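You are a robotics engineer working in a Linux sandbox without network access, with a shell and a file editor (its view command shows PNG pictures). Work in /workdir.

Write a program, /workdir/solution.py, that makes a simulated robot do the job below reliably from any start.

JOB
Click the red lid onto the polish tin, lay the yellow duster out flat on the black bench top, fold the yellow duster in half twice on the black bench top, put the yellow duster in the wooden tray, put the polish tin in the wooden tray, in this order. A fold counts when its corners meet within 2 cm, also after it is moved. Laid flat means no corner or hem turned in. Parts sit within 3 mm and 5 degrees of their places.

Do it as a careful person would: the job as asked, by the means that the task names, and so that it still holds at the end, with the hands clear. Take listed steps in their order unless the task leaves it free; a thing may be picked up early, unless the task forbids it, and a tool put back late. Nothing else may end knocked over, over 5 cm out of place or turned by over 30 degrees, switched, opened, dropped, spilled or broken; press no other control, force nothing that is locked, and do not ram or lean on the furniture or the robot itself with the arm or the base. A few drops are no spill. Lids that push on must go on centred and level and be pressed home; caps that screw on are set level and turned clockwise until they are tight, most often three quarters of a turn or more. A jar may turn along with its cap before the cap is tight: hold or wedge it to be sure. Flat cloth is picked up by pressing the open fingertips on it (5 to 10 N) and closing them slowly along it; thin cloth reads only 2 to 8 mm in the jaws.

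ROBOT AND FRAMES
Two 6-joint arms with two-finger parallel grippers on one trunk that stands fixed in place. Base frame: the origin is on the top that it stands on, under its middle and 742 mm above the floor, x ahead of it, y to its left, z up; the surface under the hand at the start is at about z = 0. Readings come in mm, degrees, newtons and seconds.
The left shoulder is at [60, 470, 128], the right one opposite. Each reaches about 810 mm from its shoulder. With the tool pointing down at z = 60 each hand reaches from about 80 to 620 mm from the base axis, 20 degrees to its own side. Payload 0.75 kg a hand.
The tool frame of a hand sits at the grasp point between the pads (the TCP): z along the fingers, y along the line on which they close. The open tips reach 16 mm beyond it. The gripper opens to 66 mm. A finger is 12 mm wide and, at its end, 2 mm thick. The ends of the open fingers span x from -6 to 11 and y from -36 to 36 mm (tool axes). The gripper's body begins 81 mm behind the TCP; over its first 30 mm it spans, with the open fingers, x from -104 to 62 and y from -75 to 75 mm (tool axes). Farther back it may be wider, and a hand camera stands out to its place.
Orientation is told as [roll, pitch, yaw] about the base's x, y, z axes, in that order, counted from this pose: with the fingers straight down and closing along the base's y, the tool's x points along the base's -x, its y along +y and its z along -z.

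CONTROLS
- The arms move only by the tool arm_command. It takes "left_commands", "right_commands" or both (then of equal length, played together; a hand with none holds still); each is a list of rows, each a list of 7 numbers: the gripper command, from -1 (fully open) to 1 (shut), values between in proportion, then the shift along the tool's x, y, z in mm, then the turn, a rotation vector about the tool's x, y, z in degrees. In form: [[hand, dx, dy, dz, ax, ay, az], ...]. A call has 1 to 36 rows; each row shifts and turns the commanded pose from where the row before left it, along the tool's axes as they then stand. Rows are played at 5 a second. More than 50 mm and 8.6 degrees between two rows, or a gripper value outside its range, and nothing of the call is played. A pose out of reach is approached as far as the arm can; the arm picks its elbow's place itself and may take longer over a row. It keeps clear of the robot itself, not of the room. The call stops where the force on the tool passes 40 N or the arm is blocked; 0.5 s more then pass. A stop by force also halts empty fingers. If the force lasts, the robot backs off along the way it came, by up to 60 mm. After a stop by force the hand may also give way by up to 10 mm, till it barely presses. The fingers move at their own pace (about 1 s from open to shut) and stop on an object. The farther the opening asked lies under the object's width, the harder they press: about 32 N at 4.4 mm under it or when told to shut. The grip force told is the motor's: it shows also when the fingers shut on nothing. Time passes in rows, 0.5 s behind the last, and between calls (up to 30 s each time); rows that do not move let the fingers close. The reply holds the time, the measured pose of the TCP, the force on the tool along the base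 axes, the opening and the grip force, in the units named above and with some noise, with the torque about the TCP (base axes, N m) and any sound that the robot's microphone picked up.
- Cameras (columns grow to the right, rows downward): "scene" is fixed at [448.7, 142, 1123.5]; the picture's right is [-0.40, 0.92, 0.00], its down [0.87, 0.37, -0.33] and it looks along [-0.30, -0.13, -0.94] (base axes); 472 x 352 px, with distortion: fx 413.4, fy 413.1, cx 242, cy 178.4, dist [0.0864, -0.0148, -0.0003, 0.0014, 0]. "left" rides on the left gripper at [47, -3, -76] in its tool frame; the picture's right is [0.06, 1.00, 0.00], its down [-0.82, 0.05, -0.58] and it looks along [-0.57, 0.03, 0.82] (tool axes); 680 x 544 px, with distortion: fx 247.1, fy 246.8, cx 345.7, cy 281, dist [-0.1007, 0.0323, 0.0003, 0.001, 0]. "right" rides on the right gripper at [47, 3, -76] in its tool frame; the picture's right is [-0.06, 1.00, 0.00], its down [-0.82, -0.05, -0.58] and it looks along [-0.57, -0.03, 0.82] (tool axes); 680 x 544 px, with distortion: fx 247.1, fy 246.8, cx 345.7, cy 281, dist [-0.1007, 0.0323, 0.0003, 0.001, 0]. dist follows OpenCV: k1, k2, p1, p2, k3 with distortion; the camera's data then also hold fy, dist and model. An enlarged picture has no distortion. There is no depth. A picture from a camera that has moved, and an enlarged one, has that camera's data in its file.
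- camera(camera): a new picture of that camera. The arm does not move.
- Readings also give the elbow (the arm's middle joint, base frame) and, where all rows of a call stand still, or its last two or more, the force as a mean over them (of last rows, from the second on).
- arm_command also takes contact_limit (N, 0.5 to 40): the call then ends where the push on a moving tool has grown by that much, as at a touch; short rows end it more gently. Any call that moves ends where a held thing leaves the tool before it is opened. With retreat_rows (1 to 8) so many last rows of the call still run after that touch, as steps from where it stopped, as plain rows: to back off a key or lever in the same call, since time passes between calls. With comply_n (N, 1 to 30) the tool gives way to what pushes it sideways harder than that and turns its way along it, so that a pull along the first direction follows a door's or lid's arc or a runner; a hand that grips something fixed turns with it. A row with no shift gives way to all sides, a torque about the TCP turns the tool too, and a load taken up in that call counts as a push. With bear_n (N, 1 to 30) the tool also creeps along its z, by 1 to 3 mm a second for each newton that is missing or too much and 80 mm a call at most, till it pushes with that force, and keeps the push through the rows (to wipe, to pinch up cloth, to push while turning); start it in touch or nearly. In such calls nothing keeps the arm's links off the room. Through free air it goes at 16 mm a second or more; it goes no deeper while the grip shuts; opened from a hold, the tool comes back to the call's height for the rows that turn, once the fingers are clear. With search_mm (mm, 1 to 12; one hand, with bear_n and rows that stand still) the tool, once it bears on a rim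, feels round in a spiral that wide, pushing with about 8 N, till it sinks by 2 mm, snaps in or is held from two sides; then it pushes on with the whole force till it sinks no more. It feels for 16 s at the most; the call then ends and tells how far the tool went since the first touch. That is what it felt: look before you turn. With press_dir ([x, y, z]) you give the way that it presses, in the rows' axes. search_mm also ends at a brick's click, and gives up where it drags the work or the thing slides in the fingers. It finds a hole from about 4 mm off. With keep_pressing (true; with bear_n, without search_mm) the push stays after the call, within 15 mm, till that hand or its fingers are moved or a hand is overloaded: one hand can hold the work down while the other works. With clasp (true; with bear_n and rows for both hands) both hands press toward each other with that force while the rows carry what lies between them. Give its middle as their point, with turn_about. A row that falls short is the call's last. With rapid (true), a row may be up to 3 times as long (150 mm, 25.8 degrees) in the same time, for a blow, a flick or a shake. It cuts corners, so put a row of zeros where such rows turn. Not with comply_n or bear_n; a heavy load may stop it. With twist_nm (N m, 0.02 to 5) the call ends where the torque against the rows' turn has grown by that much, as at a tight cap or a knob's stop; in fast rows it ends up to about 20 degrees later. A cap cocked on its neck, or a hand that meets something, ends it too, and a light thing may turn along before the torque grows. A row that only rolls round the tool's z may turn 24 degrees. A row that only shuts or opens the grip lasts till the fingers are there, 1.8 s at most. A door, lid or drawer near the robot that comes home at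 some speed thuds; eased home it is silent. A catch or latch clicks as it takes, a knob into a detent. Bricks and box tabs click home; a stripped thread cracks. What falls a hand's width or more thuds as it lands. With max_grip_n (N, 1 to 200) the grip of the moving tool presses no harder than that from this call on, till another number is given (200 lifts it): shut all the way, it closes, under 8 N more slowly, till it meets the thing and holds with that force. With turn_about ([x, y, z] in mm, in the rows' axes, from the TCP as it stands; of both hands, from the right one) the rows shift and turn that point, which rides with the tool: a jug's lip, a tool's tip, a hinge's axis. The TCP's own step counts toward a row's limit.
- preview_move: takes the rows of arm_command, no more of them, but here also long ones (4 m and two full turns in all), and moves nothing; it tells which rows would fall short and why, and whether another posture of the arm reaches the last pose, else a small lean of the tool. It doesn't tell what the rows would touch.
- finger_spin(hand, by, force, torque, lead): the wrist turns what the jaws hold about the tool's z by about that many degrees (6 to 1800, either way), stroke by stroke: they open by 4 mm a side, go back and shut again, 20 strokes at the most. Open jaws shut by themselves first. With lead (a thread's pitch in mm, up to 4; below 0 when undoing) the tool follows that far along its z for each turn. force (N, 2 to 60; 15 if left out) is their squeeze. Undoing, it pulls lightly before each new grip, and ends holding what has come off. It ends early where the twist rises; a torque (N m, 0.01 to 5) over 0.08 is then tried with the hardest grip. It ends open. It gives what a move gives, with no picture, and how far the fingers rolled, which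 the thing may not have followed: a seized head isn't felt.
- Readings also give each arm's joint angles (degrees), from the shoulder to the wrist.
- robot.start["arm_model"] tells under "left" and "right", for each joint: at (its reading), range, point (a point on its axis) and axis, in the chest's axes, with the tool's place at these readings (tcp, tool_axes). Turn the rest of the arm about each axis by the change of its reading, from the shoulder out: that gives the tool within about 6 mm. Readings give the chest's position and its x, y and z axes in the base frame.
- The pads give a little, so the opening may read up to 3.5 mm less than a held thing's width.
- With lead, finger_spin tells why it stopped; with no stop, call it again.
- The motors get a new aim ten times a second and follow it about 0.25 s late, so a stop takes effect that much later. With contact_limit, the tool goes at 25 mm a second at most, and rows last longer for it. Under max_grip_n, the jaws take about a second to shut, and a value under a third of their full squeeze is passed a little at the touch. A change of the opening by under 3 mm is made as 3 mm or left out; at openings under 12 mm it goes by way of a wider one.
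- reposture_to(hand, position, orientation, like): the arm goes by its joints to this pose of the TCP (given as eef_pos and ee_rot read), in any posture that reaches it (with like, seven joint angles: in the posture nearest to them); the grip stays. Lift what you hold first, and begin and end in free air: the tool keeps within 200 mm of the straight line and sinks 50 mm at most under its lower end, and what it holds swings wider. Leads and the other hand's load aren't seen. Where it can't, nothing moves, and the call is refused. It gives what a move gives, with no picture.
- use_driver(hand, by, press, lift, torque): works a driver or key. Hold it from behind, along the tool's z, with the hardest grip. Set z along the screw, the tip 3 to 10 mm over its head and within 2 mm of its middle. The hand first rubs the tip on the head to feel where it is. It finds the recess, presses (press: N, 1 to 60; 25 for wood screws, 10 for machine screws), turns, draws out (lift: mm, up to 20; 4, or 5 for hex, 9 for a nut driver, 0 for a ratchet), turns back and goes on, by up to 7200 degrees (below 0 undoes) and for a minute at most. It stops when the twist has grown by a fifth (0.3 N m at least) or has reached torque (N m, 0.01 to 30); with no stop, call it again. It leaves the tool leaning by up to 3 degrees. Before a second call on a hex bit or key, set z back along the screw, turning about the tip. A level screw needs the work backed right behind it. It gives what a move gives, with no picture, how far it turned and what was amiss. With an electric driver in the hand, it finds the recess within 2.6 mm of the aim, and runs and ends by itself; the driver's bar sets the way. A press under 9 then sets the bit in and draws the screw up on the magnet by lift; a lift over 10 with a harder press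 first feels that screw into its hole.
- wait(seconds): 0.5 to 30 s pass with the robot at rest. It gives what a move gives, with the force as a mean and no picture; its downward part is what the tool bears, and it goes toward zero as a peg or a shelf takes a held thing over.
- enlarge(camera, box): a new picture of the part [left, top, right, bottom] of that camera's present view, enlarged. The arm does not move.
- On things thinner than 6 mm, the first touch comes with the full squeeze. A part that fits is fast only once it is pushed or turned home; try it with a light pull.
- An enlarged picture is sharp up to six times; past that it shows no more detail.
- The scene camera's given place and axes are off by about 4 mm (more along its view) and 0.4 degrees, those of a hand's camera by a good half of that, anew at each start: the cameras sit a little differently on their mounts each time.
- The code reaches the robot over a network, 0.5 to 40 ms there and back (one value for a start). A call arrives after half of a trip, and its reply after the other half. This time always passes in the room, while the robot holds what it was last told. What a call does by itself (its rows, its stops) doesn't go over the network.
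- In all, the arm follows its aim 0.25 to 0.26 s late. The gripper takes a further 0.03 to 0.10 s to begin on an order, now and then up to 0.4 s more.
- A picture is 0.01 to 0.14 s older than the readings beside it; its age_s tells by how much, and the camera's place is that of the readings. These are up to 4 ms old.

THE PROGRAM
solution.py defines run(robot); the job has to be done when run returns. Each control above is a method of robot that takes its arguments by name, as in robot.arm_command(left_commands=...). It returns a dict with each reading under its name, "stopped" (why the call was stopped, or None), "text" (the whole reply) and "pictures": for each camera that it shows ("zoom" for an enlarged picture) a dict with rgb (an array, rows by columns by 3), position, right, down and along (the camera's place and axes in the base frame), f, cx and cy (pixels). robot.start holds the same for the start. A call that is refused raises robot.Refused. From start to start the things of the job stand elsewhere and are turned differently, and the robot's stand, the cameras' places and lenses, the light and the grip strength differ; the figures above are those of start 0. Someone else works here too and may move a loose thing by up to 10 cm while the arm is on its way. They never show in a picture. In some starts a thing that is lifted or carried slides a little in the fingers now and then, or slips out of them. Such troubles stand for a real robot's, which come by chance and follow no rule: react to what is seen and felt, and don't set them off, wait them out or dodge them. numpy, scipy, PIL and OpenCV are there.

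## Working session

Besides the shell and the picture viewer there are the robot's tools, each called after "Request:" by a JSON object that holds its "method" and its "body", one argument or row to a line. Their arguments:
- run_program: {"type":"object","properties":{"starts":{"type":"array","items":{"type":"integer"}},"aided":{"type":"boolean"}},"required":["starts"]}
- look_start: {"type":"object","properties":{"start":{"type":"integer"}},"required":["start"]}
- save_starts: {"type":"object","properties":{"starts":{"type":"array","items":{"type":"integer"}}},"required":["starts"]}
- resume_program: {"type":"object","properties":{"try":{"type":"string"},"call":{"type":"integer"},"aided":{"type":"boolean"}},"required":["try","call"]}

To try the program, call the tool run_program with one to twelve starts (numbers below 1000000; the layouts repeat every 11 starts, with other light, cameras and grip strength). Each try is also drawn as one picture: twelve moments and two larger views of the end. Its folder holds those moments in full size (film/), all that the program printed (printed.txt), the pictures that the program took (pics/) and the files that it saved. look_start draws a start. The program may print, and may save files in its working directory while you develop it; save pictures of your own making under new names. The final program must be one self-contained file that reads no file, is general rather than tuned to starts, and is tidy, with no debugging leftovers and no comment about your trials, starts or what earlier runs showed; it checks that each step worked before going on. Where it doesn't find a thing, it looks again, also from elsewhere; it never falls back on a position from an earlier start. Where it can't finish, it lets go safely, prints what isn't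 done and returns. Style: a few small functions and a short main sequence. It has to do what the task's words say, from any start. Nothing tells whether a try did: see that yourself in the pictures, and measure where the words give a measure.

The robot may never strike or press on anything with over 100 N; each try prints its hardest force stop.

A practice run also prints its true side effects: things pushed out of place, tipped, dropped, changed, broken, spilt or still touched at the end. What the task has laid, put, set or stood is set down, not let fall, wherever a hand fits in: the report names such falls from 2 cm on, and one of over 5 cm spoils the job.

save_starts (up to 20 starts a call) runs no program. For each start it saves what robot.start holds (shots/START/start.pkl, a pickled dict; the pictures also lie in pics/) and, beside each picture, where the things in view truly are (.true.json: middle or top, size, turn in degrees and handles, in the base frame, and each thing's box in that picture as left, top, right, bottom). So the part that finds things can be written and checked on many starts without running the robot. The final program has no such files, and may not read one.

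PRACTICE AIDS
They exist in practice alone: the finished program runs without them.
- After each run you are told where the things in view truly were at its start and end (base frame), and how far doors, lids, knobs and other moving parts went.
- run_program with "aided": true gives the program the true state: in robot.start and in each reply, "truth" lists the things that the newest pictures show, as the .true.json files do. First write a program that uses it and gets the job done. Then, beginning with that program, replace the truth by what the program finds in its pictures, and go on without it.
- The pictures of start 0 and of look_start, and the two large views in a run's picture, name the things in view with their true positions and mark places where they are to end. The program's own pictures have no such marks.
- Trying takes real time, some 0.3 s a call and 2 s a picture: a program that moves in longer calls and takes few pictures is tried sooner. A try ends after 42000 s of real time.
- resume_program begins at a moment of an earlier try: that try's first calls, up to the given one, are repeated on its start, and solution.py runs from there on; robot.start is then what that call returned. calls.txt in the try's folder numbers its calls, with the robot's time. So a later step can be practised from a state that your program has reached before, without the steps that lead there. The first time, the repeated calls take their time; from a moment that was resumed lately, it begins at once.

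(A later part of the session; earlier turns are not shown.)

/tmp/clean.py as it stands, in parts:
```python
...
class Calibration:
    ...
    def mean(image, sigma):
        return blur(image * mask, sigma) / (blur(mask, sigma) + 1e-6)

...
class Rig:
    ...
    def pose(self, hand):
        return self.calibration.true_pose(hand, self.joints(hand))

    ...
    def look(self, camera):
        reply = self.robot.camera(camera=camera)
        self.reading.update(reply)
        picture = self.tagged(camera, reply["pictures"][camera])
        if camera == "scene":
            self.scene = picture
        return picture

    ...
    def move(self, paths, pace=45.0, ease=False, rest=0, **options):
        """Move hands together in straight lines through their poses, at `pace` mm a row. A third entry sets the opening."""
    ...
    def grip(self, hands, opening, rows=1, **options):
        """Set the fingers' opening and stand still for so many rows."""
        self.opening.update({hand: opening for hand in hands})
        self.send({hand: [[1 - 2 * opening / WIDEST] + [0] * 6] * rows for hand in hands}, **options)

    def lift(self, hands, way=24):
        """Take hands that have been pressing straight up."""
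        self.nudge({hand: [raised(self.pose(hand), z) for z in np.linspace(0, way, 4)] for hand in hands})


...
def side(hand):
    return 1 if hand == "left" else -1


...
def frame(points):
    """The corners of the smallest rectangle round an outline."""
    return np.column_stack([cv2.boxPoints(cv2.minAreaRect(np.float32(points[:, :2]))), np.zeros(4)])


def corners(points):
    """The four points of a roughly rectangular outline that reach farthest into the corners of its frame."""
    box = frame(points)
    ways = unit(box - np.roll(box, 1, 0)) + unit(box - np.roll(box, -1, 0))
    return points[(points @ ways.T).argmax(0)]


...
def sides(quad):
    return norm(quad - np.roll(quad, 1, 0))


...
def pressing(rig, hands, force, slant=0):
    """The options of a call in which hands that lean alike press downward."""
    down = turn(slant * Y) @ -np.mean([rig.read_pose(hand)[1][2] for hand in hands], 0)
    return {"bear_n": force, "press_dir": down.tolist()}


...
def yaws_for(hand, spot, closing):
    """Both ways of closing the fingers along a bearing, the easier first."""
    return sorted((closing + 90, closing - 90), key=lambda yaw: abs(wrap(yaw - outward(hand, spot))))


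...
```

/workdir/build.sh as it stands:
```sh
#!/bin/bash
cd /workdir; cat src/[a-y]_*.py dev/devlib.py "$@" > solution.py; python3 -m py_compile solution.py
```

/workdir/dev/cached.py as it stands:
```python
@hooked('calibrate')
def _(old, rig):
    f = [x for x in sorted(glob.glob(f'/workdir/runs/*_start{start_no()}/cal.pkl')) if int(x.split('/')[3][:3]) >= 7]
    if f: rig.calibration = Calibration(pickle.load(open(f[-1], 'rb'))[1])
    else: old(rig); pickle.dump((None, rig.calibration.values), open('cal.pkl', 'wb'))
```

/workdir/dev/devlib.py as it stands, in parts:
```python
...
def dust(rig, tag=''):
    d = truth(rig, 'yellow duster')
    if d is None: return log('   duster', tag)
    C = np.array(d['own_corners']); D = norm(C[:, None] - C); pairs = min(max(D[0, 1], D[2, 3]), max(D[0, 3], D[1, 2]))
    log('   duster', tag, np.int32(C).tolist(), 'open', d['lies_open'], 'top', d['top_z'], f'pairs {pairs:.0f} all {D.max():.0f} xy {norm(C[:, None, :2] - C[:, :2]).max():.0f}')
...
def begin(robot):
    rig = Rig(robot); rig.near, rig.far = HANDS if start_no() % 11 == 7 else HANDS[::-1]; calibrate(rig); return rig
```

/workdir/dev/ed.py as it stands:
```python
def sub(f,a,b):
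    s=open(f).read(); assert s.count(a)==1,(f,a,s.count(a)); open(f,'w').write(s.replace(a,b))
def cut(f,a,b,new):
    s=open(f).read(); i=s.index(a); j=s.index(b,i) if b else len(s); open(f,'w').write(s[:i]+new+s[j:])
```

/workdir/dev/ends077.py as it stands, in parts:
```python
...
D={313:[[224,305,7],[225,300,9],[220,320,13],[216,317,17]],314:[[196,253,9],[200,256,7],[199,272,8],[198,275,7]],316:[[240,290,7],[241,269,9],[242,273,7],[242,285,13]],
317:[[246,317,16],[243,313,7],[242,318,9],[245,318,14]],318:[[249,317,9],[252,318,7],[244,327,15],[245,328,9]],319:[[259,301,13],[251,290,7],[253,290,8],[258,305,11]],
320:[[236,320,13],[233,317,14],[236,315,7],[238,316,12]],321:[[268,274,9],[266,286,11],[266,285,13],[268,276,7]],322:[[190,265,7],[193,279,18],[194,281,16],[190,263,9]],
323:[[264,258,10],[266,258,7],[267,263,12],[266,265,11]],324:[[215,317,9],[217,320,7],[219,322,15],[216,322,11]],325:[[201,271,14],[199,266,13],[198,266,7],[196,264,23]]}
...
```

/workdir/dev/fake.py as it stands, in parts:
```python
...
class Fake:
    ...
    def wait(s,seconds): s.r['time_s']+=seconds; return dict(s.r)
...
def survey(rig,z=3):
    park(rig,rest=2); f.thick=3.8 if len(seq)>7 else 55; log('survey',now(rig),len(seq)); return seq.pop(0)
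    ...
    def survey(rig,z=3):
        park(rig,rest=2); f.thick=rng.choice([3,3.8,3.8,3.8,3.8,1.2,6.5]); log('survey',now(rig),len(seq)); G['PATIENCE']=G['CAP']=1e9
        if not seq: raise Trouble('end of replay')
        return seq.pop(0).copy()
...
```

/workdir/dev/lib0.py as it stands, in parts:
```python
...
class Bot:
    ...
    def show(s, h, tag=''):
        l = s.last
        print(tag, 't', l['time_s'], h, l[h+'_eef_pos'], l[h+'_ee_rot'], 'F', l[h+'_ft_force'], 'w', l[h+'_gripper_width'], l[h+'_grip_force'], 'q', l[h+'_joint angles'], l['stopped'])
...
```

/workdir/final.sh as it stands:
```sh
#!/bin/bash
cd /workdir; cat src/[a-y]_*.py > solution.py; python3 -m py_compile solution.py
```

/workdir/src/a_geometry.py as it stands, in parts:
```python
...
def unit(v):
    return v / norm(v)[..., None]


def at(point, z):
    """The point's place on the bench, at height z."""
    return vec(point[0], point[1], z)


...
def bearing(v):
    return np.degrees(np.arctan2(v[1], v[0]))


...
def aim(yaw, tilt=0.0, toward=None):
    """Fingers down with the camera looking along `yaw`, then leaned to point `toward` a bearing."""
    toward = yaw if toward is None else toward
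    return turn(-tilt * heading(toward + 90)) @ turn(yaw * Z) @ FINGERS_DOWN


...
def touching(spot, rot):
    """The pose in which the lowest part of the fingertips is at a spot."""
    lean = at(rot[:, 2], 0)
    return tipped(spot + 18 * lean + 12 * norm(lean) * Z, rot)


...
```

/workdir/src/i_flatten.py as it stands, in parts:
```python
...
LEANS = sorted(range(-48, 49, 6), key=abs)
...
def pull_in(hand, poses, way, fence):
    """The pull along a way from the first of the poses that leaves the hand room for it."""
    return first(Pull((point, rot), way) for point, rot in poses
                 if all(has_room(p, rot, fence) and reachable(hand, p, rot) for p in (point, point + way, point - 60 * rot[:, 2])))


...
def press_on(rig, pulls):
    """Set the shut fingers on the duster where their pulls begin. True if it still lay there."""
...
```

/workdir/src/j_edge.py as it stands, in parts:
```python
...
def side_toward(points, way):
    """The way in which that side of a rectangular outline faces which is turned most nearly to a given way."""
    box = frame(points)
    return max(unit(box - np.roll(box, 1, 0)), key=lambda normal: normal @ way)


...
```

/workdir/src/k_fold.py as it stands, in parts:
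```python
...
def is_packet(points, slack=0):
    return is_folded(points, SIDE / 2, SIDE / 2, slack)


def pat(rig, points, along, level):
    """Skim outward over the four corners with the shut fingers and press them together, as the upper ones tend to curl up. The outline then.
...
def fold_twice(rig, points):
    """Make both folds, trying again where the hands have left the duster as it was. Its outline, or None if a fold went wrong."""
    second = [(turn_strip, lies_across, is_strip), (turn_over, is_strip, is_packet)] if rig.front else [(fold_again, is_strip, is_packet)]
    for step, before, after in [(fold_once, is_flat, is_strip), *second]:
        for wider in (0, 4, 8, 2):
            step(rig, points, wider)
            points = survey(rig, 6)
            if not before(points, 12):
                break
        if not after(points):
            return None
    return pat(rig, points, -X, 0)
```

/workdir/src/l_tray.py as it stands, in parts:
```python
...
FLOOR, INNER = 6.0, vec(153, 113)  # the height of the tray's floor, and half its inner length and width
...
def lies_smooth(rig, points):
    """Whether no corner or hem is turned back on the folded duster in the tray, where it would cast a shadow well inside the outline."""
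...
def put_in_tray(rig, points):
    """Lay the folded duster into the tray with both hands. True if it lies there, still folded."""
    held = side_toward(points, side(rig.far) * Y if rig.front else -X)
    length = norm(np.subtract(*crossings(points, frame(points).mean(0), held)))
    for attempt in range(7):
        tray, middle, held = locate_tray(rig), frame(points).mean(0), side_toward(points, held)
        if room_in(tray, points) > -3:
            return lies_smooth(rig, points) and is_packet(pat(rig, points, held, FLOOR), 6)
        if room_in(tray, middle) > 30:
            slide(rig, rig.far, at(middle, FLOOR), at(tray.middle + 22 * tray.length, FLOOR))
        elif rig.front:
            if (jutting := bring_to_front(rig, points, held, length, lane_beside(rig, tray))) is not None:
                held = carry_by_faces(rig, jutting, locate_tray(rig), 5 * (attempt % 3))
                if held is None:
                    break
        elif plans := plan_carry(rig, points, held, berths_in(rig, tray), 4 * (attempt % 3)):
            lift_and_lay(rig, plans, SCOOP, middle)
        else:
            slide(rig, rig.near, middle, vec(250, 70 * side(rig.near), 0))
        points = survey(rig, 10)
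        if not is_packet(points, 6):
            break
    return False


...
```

View /workdir/v/z.png

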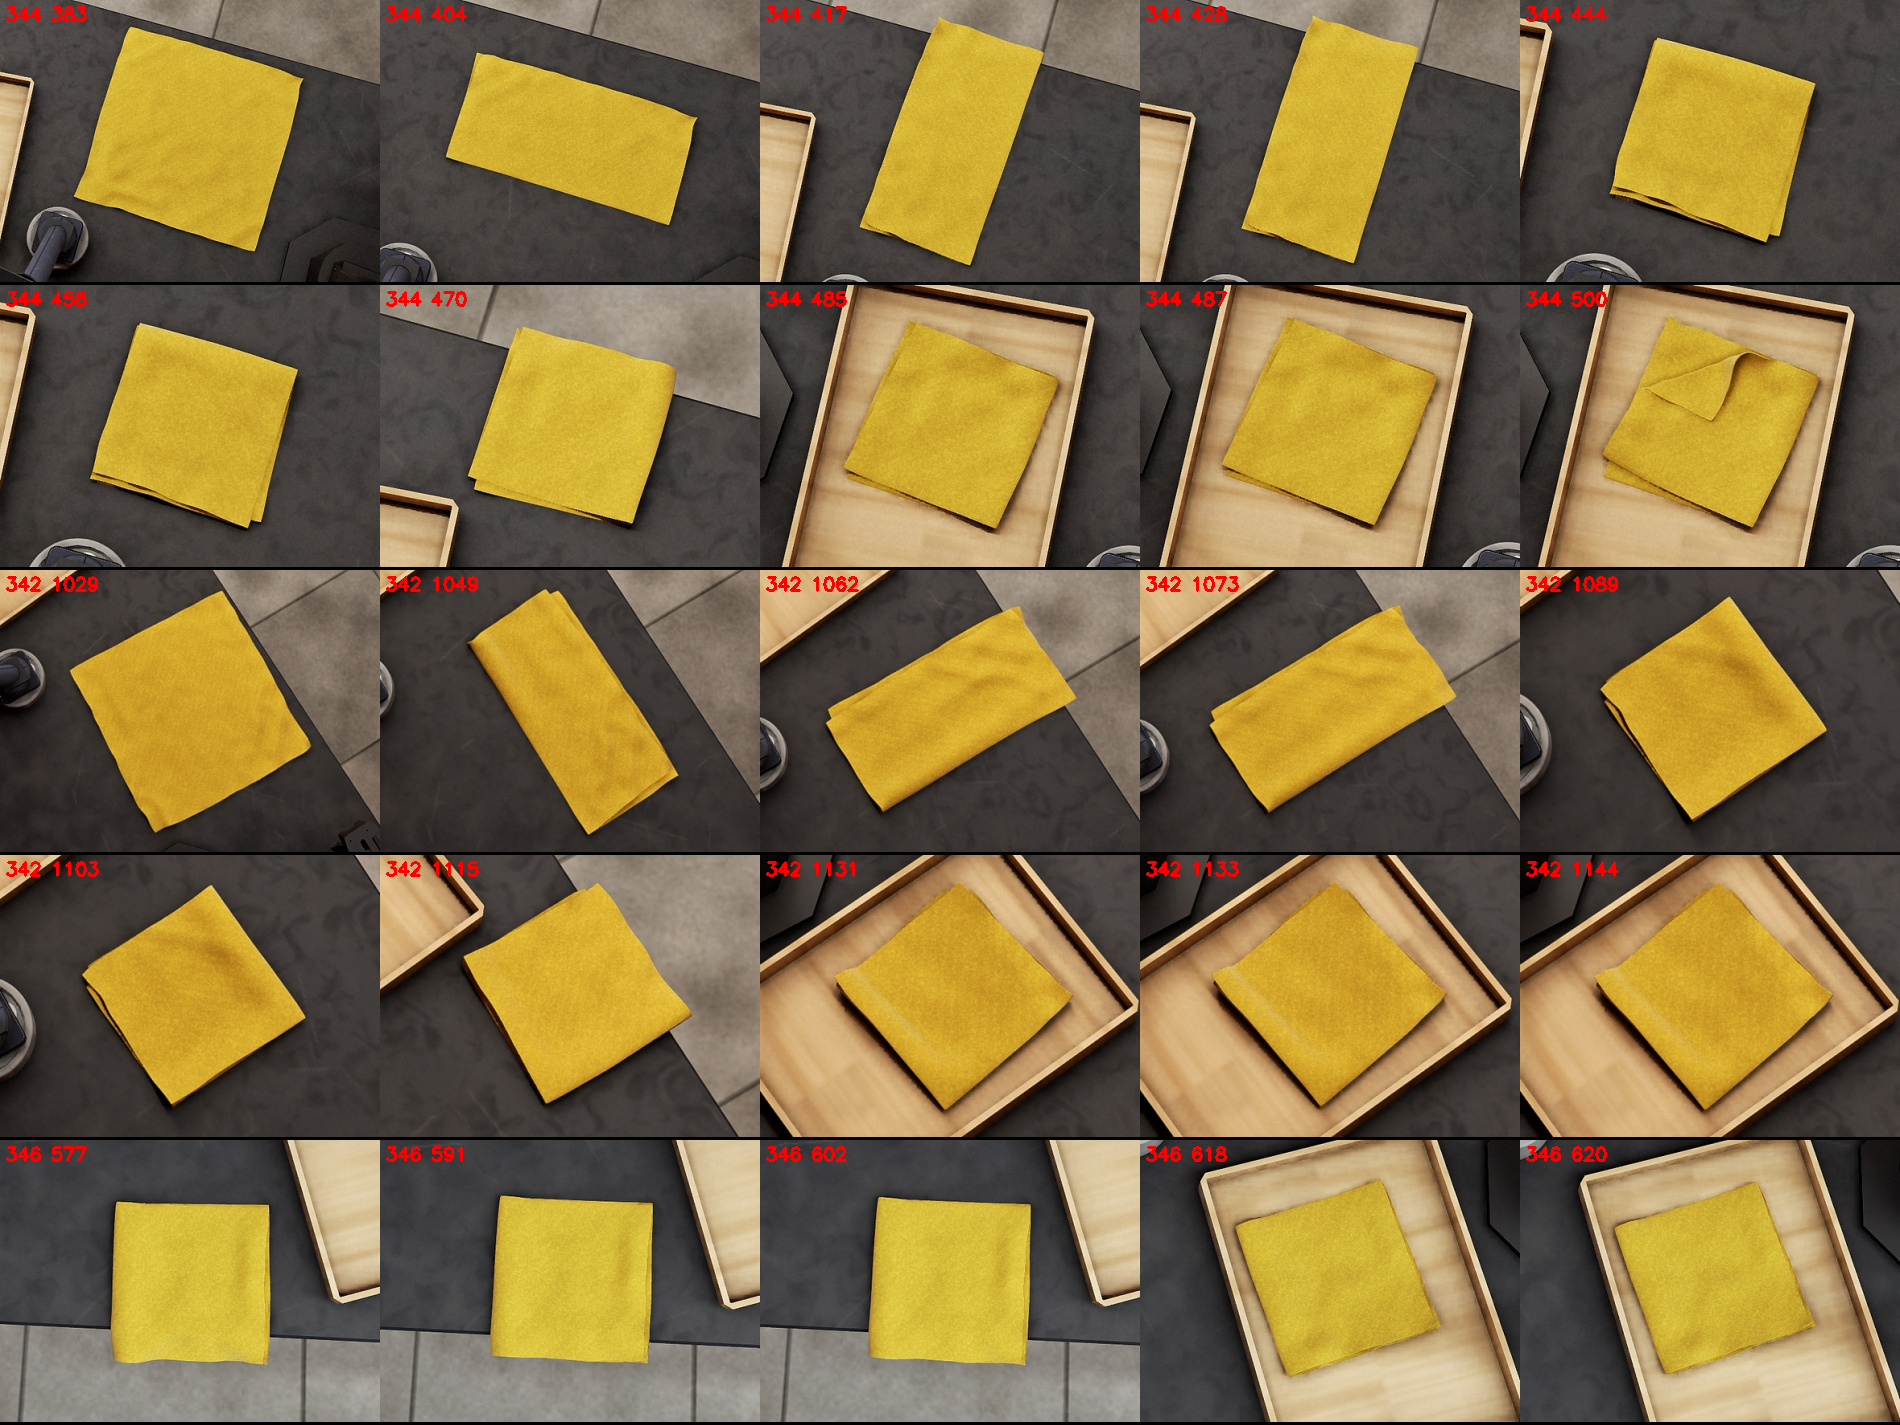

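View /workdir/v/pk.png

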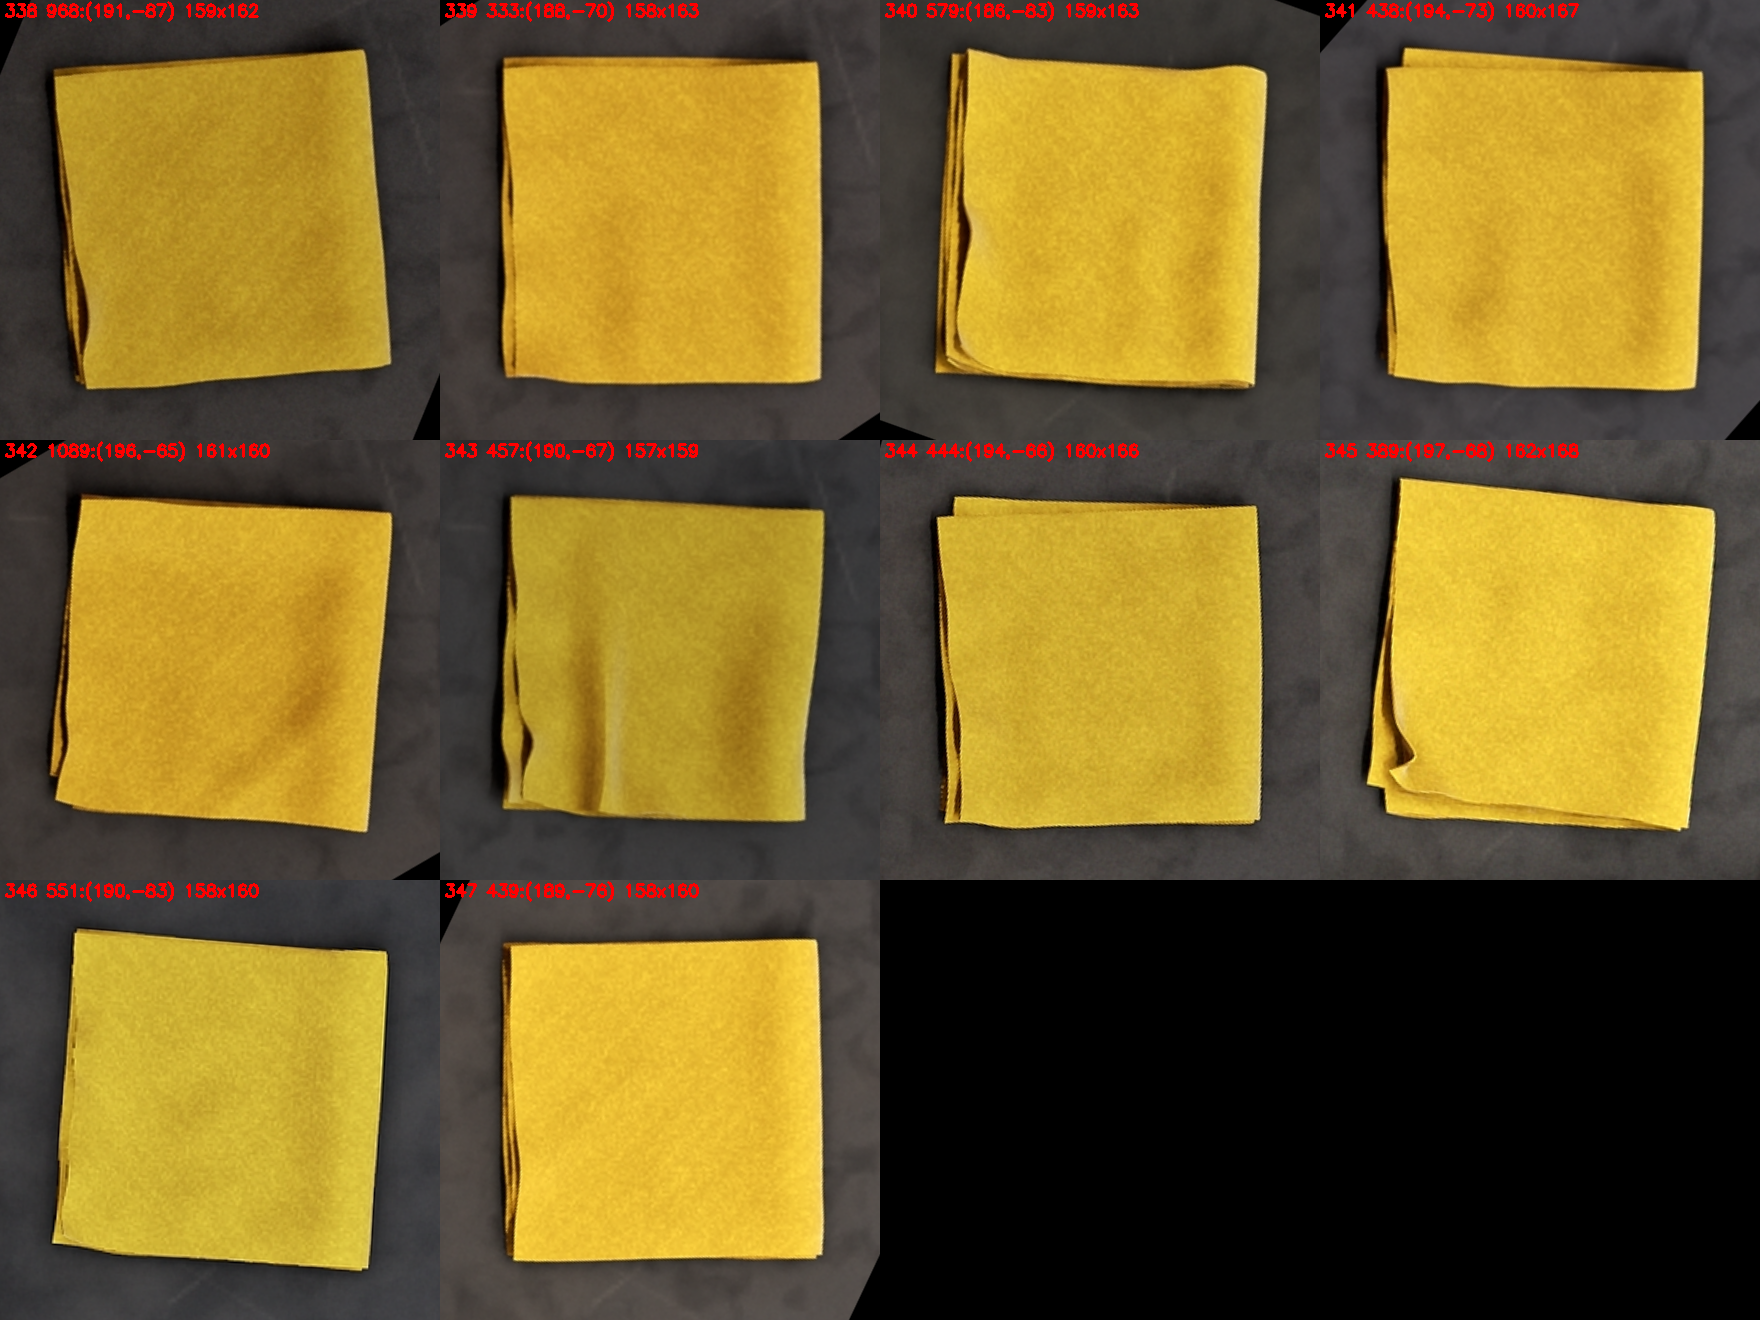

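```bash
cd /workdir && grep enlarge runs/082_start346/calls.txt | tail -8; echo; grep enlarge runs/082_start344/calls.txt | tail -7; sed -n '455,480p' runs/082_start344/calls.txt | tr '\n' ';'; echo; cat > dev/shear.py <<'E'
import glob,cv2,numpy as np,sys,json,runpy
from multiprocessing import Pool
G=runpy.run_path('/workdir/solution.py')['run'].__globals__
def load(p):
    d=json.load(open(p[:-4]+'.json')); d={k:(np.array(v,float) if isinstance(v,list) else v) for k,v in d.items()}; d['rgb']=cv2.imread(p)[...,::-1].copy(); d['camera']='scene'; return d
def one(d):
    z=sorted(glob.glob(d+'/pics/*_zoom.png'),key=lambda p:int(p.split('/')[-1].split('_')[0]))[4:][-20:]; S=[];D=[]
    for p in z:
        P=G['find_duster'](load(p),6)
        if P is None: S.append('?'); D.append(None); continue
        P=G['evened'](P); s=np.sort(G['sides'](G['frame'](P))[:2]); full=G['area'](P)/s.prod(); D.append(s.round(1).tolist())
        S.append('F' if G['cover'](P)>0.93 else 'S' if full>0.88 and abs(s[0]-157)<25 and s[1]>290 else 'P' if full>0.85 and s[1]<185 and s[0]>135 else '.')
    S=''.join(S); k=S.rfind('FS')
    return (d[5:],D[k],D[k+1:k+4]) if k>=0 else (d[5:],)
with Pool(4) as P:
    for r in P.map(one,sorted(glob.glob('runs/08[02]_*')+glob.glob('runs/077_*'))): print(*r)
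E
python3 dev/shear.py; cat dev/ends077.py | head -30
```

```text
560 810.1 s enlarge
571 824.0 s enlarge
587 852.1 s enlarge
589 853.0 s enlarge
602 865.7 s enlarge
606 866.6 s enlarge
626 887.9 s enlarge
644 908.6 s enlarge

438 618.1 s enlarge
453 648.9 s enlarge
455 649.7 s enlarge
468 663.0 s enlarge
472 664.0 s enlarge
490 683.2 s enlarge
511 707.1 s enlarge
455 649.7 s enlarge;456 651.6 s arm_command;457 653.5 s arm_command;458 654.2 s arm_command;459 655.0 s arm_command;460 655.0 s camera;461 655.9 s arm_command;462 657.4 s arm_command;463 658.9 s arm_command;464 660.0 s arm_command;465 660.9 s arm_command;466 663.0 s arm_command;467 663.0 s camera;468 663.0 s enlarge;469 663.1 s camera;470 663.9 s camera;471 663.9 s camera;472 664.0 s enlarge;473 665.1 s arm_command;474 666.4 s arm_command;475 666.4 s camera;476 667.5 s arm_command;477 668.2 s arm_command;478 668.9 s arm_command;479 670.2 s arm_command;480 671.6 s arm_command;
077_start313 [317.2, 317.5] [[159.6, 318.8], [158.5, 319.9], [158.9, 315.4]]
077_start314 [317.5, 319.1] [[159.9, 319.0], [158.9, 320.6], [158.7, 318.8]]
077_start316 [318.9, 319.5] [[160.4, 320.9], [158.3, 314.7], [158.3, 309.6]]
077_start317 [319.1, 319.4] [[160.3, 320.7], [159.2, 314.9], [161.5, 165.9]]
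077_start318 [315.5, 316.5] [[160.3, 316.8], [157.6, 315.2], [157.4, 311.7]]
077_start319 [316.2, 317.1] [[158.9, 321.3], [160.0, 315.1], [159.0, 313.7]]
077_start320 [317.6, 318.3] [[159.9, 318.5], [157.2, 316.6], [158.6, 161.6]]
077_start321 [318.9, 319.6] [[161.6, 320.1], [160.4, 321.1], [160.2, 318.1]]
077_start322 [318.0, 321.0] [[161.9, 320.1], [159.0, 321.0], [159.0, 316.6]]
077_start323 [316.1, 318.4] [[159.8, 318.9], [157.8, 316.2], [157.6, 314.0]]
077_start324 [318.1, 318.4] [[160.5, 319.8], [159.5, 316.5], [158.8, 315.4]]
077_start325 [314.8, 316.6] [[159.6, 318.5], [158.1, 317.0], [159.7, 163.0]]
080_start327
080_start328 [313.0, 321.7] [[163.8, 319.6], [159.7, 321.4], [159.7, 318.2]]
080_start329
080_start330 [316.7, 317.4] [[160.2, 317.9], [159.3, 316.6], [159.3, 315.2]]
080_start331 [314.3, 316.4] [[159.3, 318.2], [158.9, 313.5], [159.4, 314.2]]
080_start332 [318.6, 319.8] [[160.6, 321.7], [160.3, 319.6], [160.1, 313.6]]
080_start333 [317.5, 319.2] [[160.8, 318.8], [158.6, 318.6], [158.5, 315.5]]
080_start334 [312.2, 318.1] [[158.1, 316.7], [158.3, 315.3], [158.1, 314.1]]
080_start335 [313.2, 317.0] [[161.1, 316.8], [157.1, 313.9], [156.9, 312.2]]
080_start336 [320.8, 321.4] [[162.0, 322.8], [159.7, 319.0], [158.8, 313.0]]
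080_start337
082_start338 [316.2, 317.9] [[160.0, 318.0], [157.5, 318.6], [157.6, 315.8]]
082_start339 [316.5, 319.2] [[160.3, 319.9], [159.3, 317.2], [159.4, 315.2]]
082_start340 [317.4, 322.1] [[161.4, 323.6], [159.2, 318.1], [159.2, 315.2]]
082_start341 [316.2, 317.3] [[159.8, 317.4], [159.2, 314.0], [159.8, 167.0]]
082_start342 [315.7, 316.7] [[158.8, 324.8], [158.7, 320.4], [158.8, 318.7]]
082_start343 [314.1, 316.8] [[159.3, 316.1], [156.4, 312.9], [156.5, 308.7]]
082_start344 [315.6, 315.8] [[160.1, 317.7], [157.9, 315.3], [157.3, 314.8]]
082_start345 [318.9, 320.5] [[161.4, 321.6], [159.7, 320.6], [159.3, 317.5]]
082_start346 [318.0, 318.5] [[159.5, 318.3], [158.3, 316.7], [158.4, 316.2]]
082_start347 [315.7, 318.6] [[160.3, 317.1], [158.4, 315.3], [158.4, 313.6]]
import numpy as np
D={313:[[224,305,7],[225,300,9],[220,320,13],[216,317,17]],314:[[196,253,9],[200,256,7],[199,272,8],[198,275,7]],316:[[240,290,7],[241,269,9],[242,273,7],[242,285,13]],
317:[[246,317,16],[243,313,7],[242,318,9],[245,318,14]],318:[[249,317,9],[252,318,7],[244,327,15],[245,328,9]],319:[[259,301,13],[251,290,7],[253,290,8],[258,305,11]],
320:[[236,320,13],[233,317,14],[236,315,7],[238,316,12]],321:[[268,274,9],[266,286,11],[266,285,13],[268,276,7]],322:[[190,265,7],[193,279,18],[194,281,16],[190,263,9]],
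323:[[264,258,10],[266,258,7],[267,263,12],[266,265,11]],324:[[215,317,9],[217,320,7],[219,322,15],[216,322,11]],325:[[201,271,14],[199,266,13],[198,266,7],[196,264,23]]}
for k,C in D.items():
    C=np.array(C,float); print(k, round(np.linalg.norm(C[:,None]-C,axis=2).max(),1), round(np.linalg.norm(C[:,None,:2]-C[:,:2],axis=2).max(),1))
```

```bash
cd /workdir && cp -r src old/src_082 && python3 - <<'E'
import sys; sys.path.insert(0,'dev')
from ed import sub
sub('src/k_fold.py','''Its outline, or None if a fold went wrong."""
''','''Its outline, or None if a fold went wrong.

    A strip that is longer than the flat duster has its layers sheared, which the second fold would double.
    """
    longest = sides(frame(points)).mean() + 5.5
''')
sub('src/k_fold.py','''        if not after(points):
''','''        if not after(points) or sides(frame(points)).max() > longest:
''')
sub('src/l_tray.py','''            return lies_smooth(rig, points) and is_packet(pat(rig, points, held, FLOOR), 6)
''','''            return lies_smooth(rig, points) and is_packet(patted := pat(rig, points, held, FLOOR), 6) and lies_smooth(rig, patted)
''')
E
cat > dev/e45.py <<'E'
def press_at(rig, points, along, short, force, rows):
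    quad = corners(points); tip = quad[(quad @ (along + side(rig.far) * Y)).argmax()]; out = unit(tip - quad.mean(0))
    spot = at(tip - 46 * out, FLOOR + 13.5); hand = rig.far
    stroke = pull_in(hand, (touching(spot, aim(yaw, lean)) for lean in LEANS[:9] for yaw in yaws_for(hand, spot, bearing(out))), (46 - short) * out, None)
    press_on(rig, {hand: stroke}); rig.move({hand: [(stroke.pose[0] + stroke.way, stroke.pose[1])]}, pace=8); rig.look('scene'); dust(rig, 'skimmed')
    rig.grip([hand], 0, rows, **pressing(rig, [hand], force)); rig.look('scene'); show(rig, 'pressed', [hand]); dust(rig, 'pressed')
    rig.lift([hand], 60); return survey(rig, FLOOR + 5)
def run(robot):
    rig = begin(robot); rig.front = 410
    points = survey(rig, 10); along = side_toward(points, X)
    points = press_at(rig, points, along, 13, 4, 5)
    points = press_at(rig, points, along, 13, 4, 5)
    points = press_at(rig, points, along, 4, 4, 5)
    points = press_at(rig, points, along, 22, 8, 12)
    robot.wait(seconds=20); survey(rig, 10)
E
./build.sh dev/full.py dev/cached.py dev/e45.py
```

```text
(no output)
```

Request:
{"method": "resume_program", "body": {
  "try": "082_start346",
  "call": 589,
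  "aided": true
}}

```text
start 346: the program ran to its end; ended at 970 s after 103 calls; force stops 0; side effects: none; picture: runs/083_start346/film.png
truly, at the start (base frame, mm): polish tin middle [343.0, -540.0, 18.0], turned 112.0 degrees; polish tin lid middle [269.0, -383.0, 7.0], turned -113.0 degrees; yellow duster middle [-134.0, -170.0, 24.0], its own corners [[-75.0, -199.0, 1.0], [-100.0, -77.0, 2.0], [-114.0, -216.0, 42.0], [-145.0, -284.0, 1.0]], 21% lying open; black bench top top [90.0, -100.0, 0.0], turned 90.0 degrees; wooden tray top [188.0, 238.0, 6.0], turned 107.0 degrees; wooden tray middle [188.0, 238.0, 14.0], turned 107.0 degrees
truly, at the end (base frame, mm): polish tin middle [345.0, -540.0, 18.0], turned 112.0 degrees; polish tin lid middle [345.0, -540.0, 33.0], turned -150.0 degrees; yellow duster middle [166.0, 219.0, 10.0], its own corners [[209.0, 315.0, 17.0], [208.0, 313.0, 15.0], [209.0, 316.0, 7.0], [209.0, 308.0, 25.0]], 27% lying open; black bench top top [90.0, -100.0, 0.0], turned 90.0 degrees; wooden tray top [188.0, 238.0, 6.0], turned 107.0 degrees; wooden tray middle [188.0, 238.0, 14.0], turned 107.0 degrees
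```

```bash
cd /workdir && cat runs/083_start346/log.txt | cut -c1-250; python3 - <<'E'
import glob,cv2,numpy as np,json,runpy,types
G=runpy.run_path('/workdir/solution.py')['run'].__globals__
def load(p):
    d=json.load(open(p[:-4]+'.json')); d={k:(np.array(v,float) if isinstance(v,list) else v) for k,v in d.items()}; d['rgb']=cv2.imread(p)[...,::-1].copy(); d['camera']='scene'; return d
# the shadow check on the picture after the pat, for every finished try
for d in sorted(glob.glob('runs/08[02]_*')+glob.glob('runs/077_*')):
    if d[-3:] in ('327','329','337'): continue
    z=sorted(glob.glob(d+'/pics/*_zoom.png'),key=lambda p:int(p.split('/')[-1].split('_')[0])); out=[]
    for p in z[-4:-2]:
        pic=load(p); P=G['evened'](G['find_duster'](pic,11)); out.append(bool(G['lies_smooth'](types.SimpleNamespace(look_at=lambda *a: pic),P)))
    print(d[5:],out,end='; ')
E
```

```text
   duster LIE 1 t=886 cover=0.254 sides=[156.8 153.8 154.4 156.2] frame=[160.1 160.2] [[209, 314, 19], [207, 311, 17], [209, 315, 7], [209, 306, 27]] open 0.27 top 27.0 pairs 11 all 22 xy 9
   duster skimmed [[209, 315, 12], [209, 314, 10], [209, 315, 7], [211, 310, 13]] open 0.27 top 23.0 pairs 5 all 8 xy 5
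   pressed t=909 left tip=[202.3 309.2  14.3] z=[0.01, -0.01, -1.0] F=[-0.2, -1.4, 2.8] w=0.0 q=[-48.5 -11.5 145.1   0.3  46.5 -24.9] 
   duster pressed [[210, 315, 9], [209, 314, 8], [209, 315, 7], [212, 309, 10]] open 0.27 top 23.0 pairs 6 all 7 xy 7
   duster LIE 2 t=913 cover=0.254 sides=[157.  153.6 154.3 156.4] frame=[160.  160.3] [[209, 315, 17], [207, 313, 15], [209, 316, 7], [209, 307, 26]] open 0.27 top 26.0 pairs 12 all 21 xy 9
   duster skimmed [[209, 315, 15], [208, 314, 13], [209, 316, 7], [210, 311, 16]] open 0.27 top 23.0 pairs 6 all 10 xy 5
   pressed t=922 left tip=[201.9 307.   16.1] z=[0.01, -0.01, -1.0] F=[-1.2, -0.8, 2.8] w=0.0 q=[-48.8 -11.6 144.7   0.   46.9 -24.8] 
   duster pressed [[209, 315, 10], [208, 315, 8], [209, 316, 7], [211, 310, 12]] open 0.27 top 23.0 pairs 6 all 8 xy 6
   duster LIE 3 t=926 cover=0.254 sides=[155.3 153.4 154.4 157.4] frame=[160.2 160. ] [[209, 315, 17], [207, 313, 15], [209, 316, 7], [209, 307, 26]] open 0.27 top 26.0 pairs 12 all 21 xy 9
   duster skimmed [[209, 315, 13], [208, 314, 12], [209, 316, 7], [210, 310, 19]] open 0.27 top 23.0 pairs 8 all 13 xy 6
   pressed t=933 left tip=[203.9 317.1  14.8] z=[0.0, -0.01, -1.0] F=[0.0, -1.0, 2.0] w=0.0 q=[-46.5 -12.4 145.8  -0.2  46.9 -23.4] 
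   duster pressed [[210, 315, 10], [209, 314, 8], [209, 316, 7], [211, 309, 17]] open 0.27 top 23.0 pairs 9 all 12 xy 7
   duster LIE 4 t=937 cover=0.254 sides=[157.2 152.8 154.3 156.5] frame=[160.  160.1] [[209, 315, 17], [207, 313, 15], [209, 316, 7], [209, 307, 25]] open 0.27 top 25.0 pairs 11 all 20 xy 9
   duster skimmed [[209, 315, 14], [208, 314, 12], [209, 316, 7], [209, 309, 21]] open 0.27 top 23.0 pairs 9 all 16 xy 7
   pressed t=945 left tip=[197.5 300.2  13.4] z=[0.0, -0.0, -1.0] F=[-0.5, -1.0, 8.3] w=0.0 q=[-50.9 -10.2 144.    0.1  46.9 -27.3] 
   duster pressed [[211, 314, 9], [210, 314, 8], [210, 315, 7], [211, 309, 16]] open 0.27 top 23.0 pairs 9 all 11 xy 6
   duster LIE 5 t=949 cover=0.254 sides=[157.  153.8 154.5 156.4] frame=[160.1 160.3] [[209, 315, 17], [208, 313, 15], [209, 316, 7], [209, 308, 25]] open 0.27 top 25.0 pairs 11 all 20 xy 8
   duster LIE 6 t=949 cover=0.254 sides=[158.3 152.9 156.  154.9] frame=[160.2 160.4] [[209, 315, 17], [208, 313, 15], [209, 316, 7], [209, 308, 25]] open 0.27 top 25.0 pairs 11 all 20 xy 8
077_start313 [True, True]; 077_start314 [True, True]; 077_start316 [True, True]; 077_start317 [True, True]; 077_start318 [True, True]; 077_start319 [True, True]; 077_start320 [True, True]; 077_start321 [True, True]; 077_start322 [True, True]; 077_start323 [True, True]; 077_start324 [True, True]; 077_start325 [True, True]; 080_start328 [True, True]; 080_start330 [True, True]; 080_start331 [True, True]; 080_start332 [True, True]; 080_start333 [True, True]; 080_start334 [True, True]; 080_start335 [True, True]; 080_start336 [True, True]; 082_start338 [True, True]; 082_start339 [True, True]; 082_start340 [True, True]; 082_start341 [True, True]; 082_start342 [True, True]; 082_start343 [True, True]; 082_start344 [False, False]; 082_start345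 [True, True]; 082_start346 [True, True]; 082_start347 [True, True]; 
```

```bash
cd /workdir && ./final.sh && python3 -m py_compile solution.py && diff runs/082_start338/solution.py solution.py; grep -c "hooked\|pickle" solution.py
```

```text
1666c1666,1670
<     """Make both folds, trying again where the hands have left the duster as it was. Its outline, or None if a fold went wrong."""
---
>     """Make both folds, trying again where the hands have left the duster as it was. Its outline, or None if a fold went wrong.
> 
>     A strip that is longer than the flat duster has its layers sheared, which the second fold would double.
>     """
>     longest = sides(frame(points)).mean() + 5.5
1674c1678
<         if not after(points):
---
>         if not after(points) or sides(frame(points)).max() > longest:
1793c1797
<             return lies_smooth(rig, points) and is_packet(pat(rig, points, held, FLOOR), 6)
---
>             return lies_smooth(rig, points) and is_packet(patted := pat(rig, points, held, FLOOR), 6) and lies_smooth(rig, patted)
0
```

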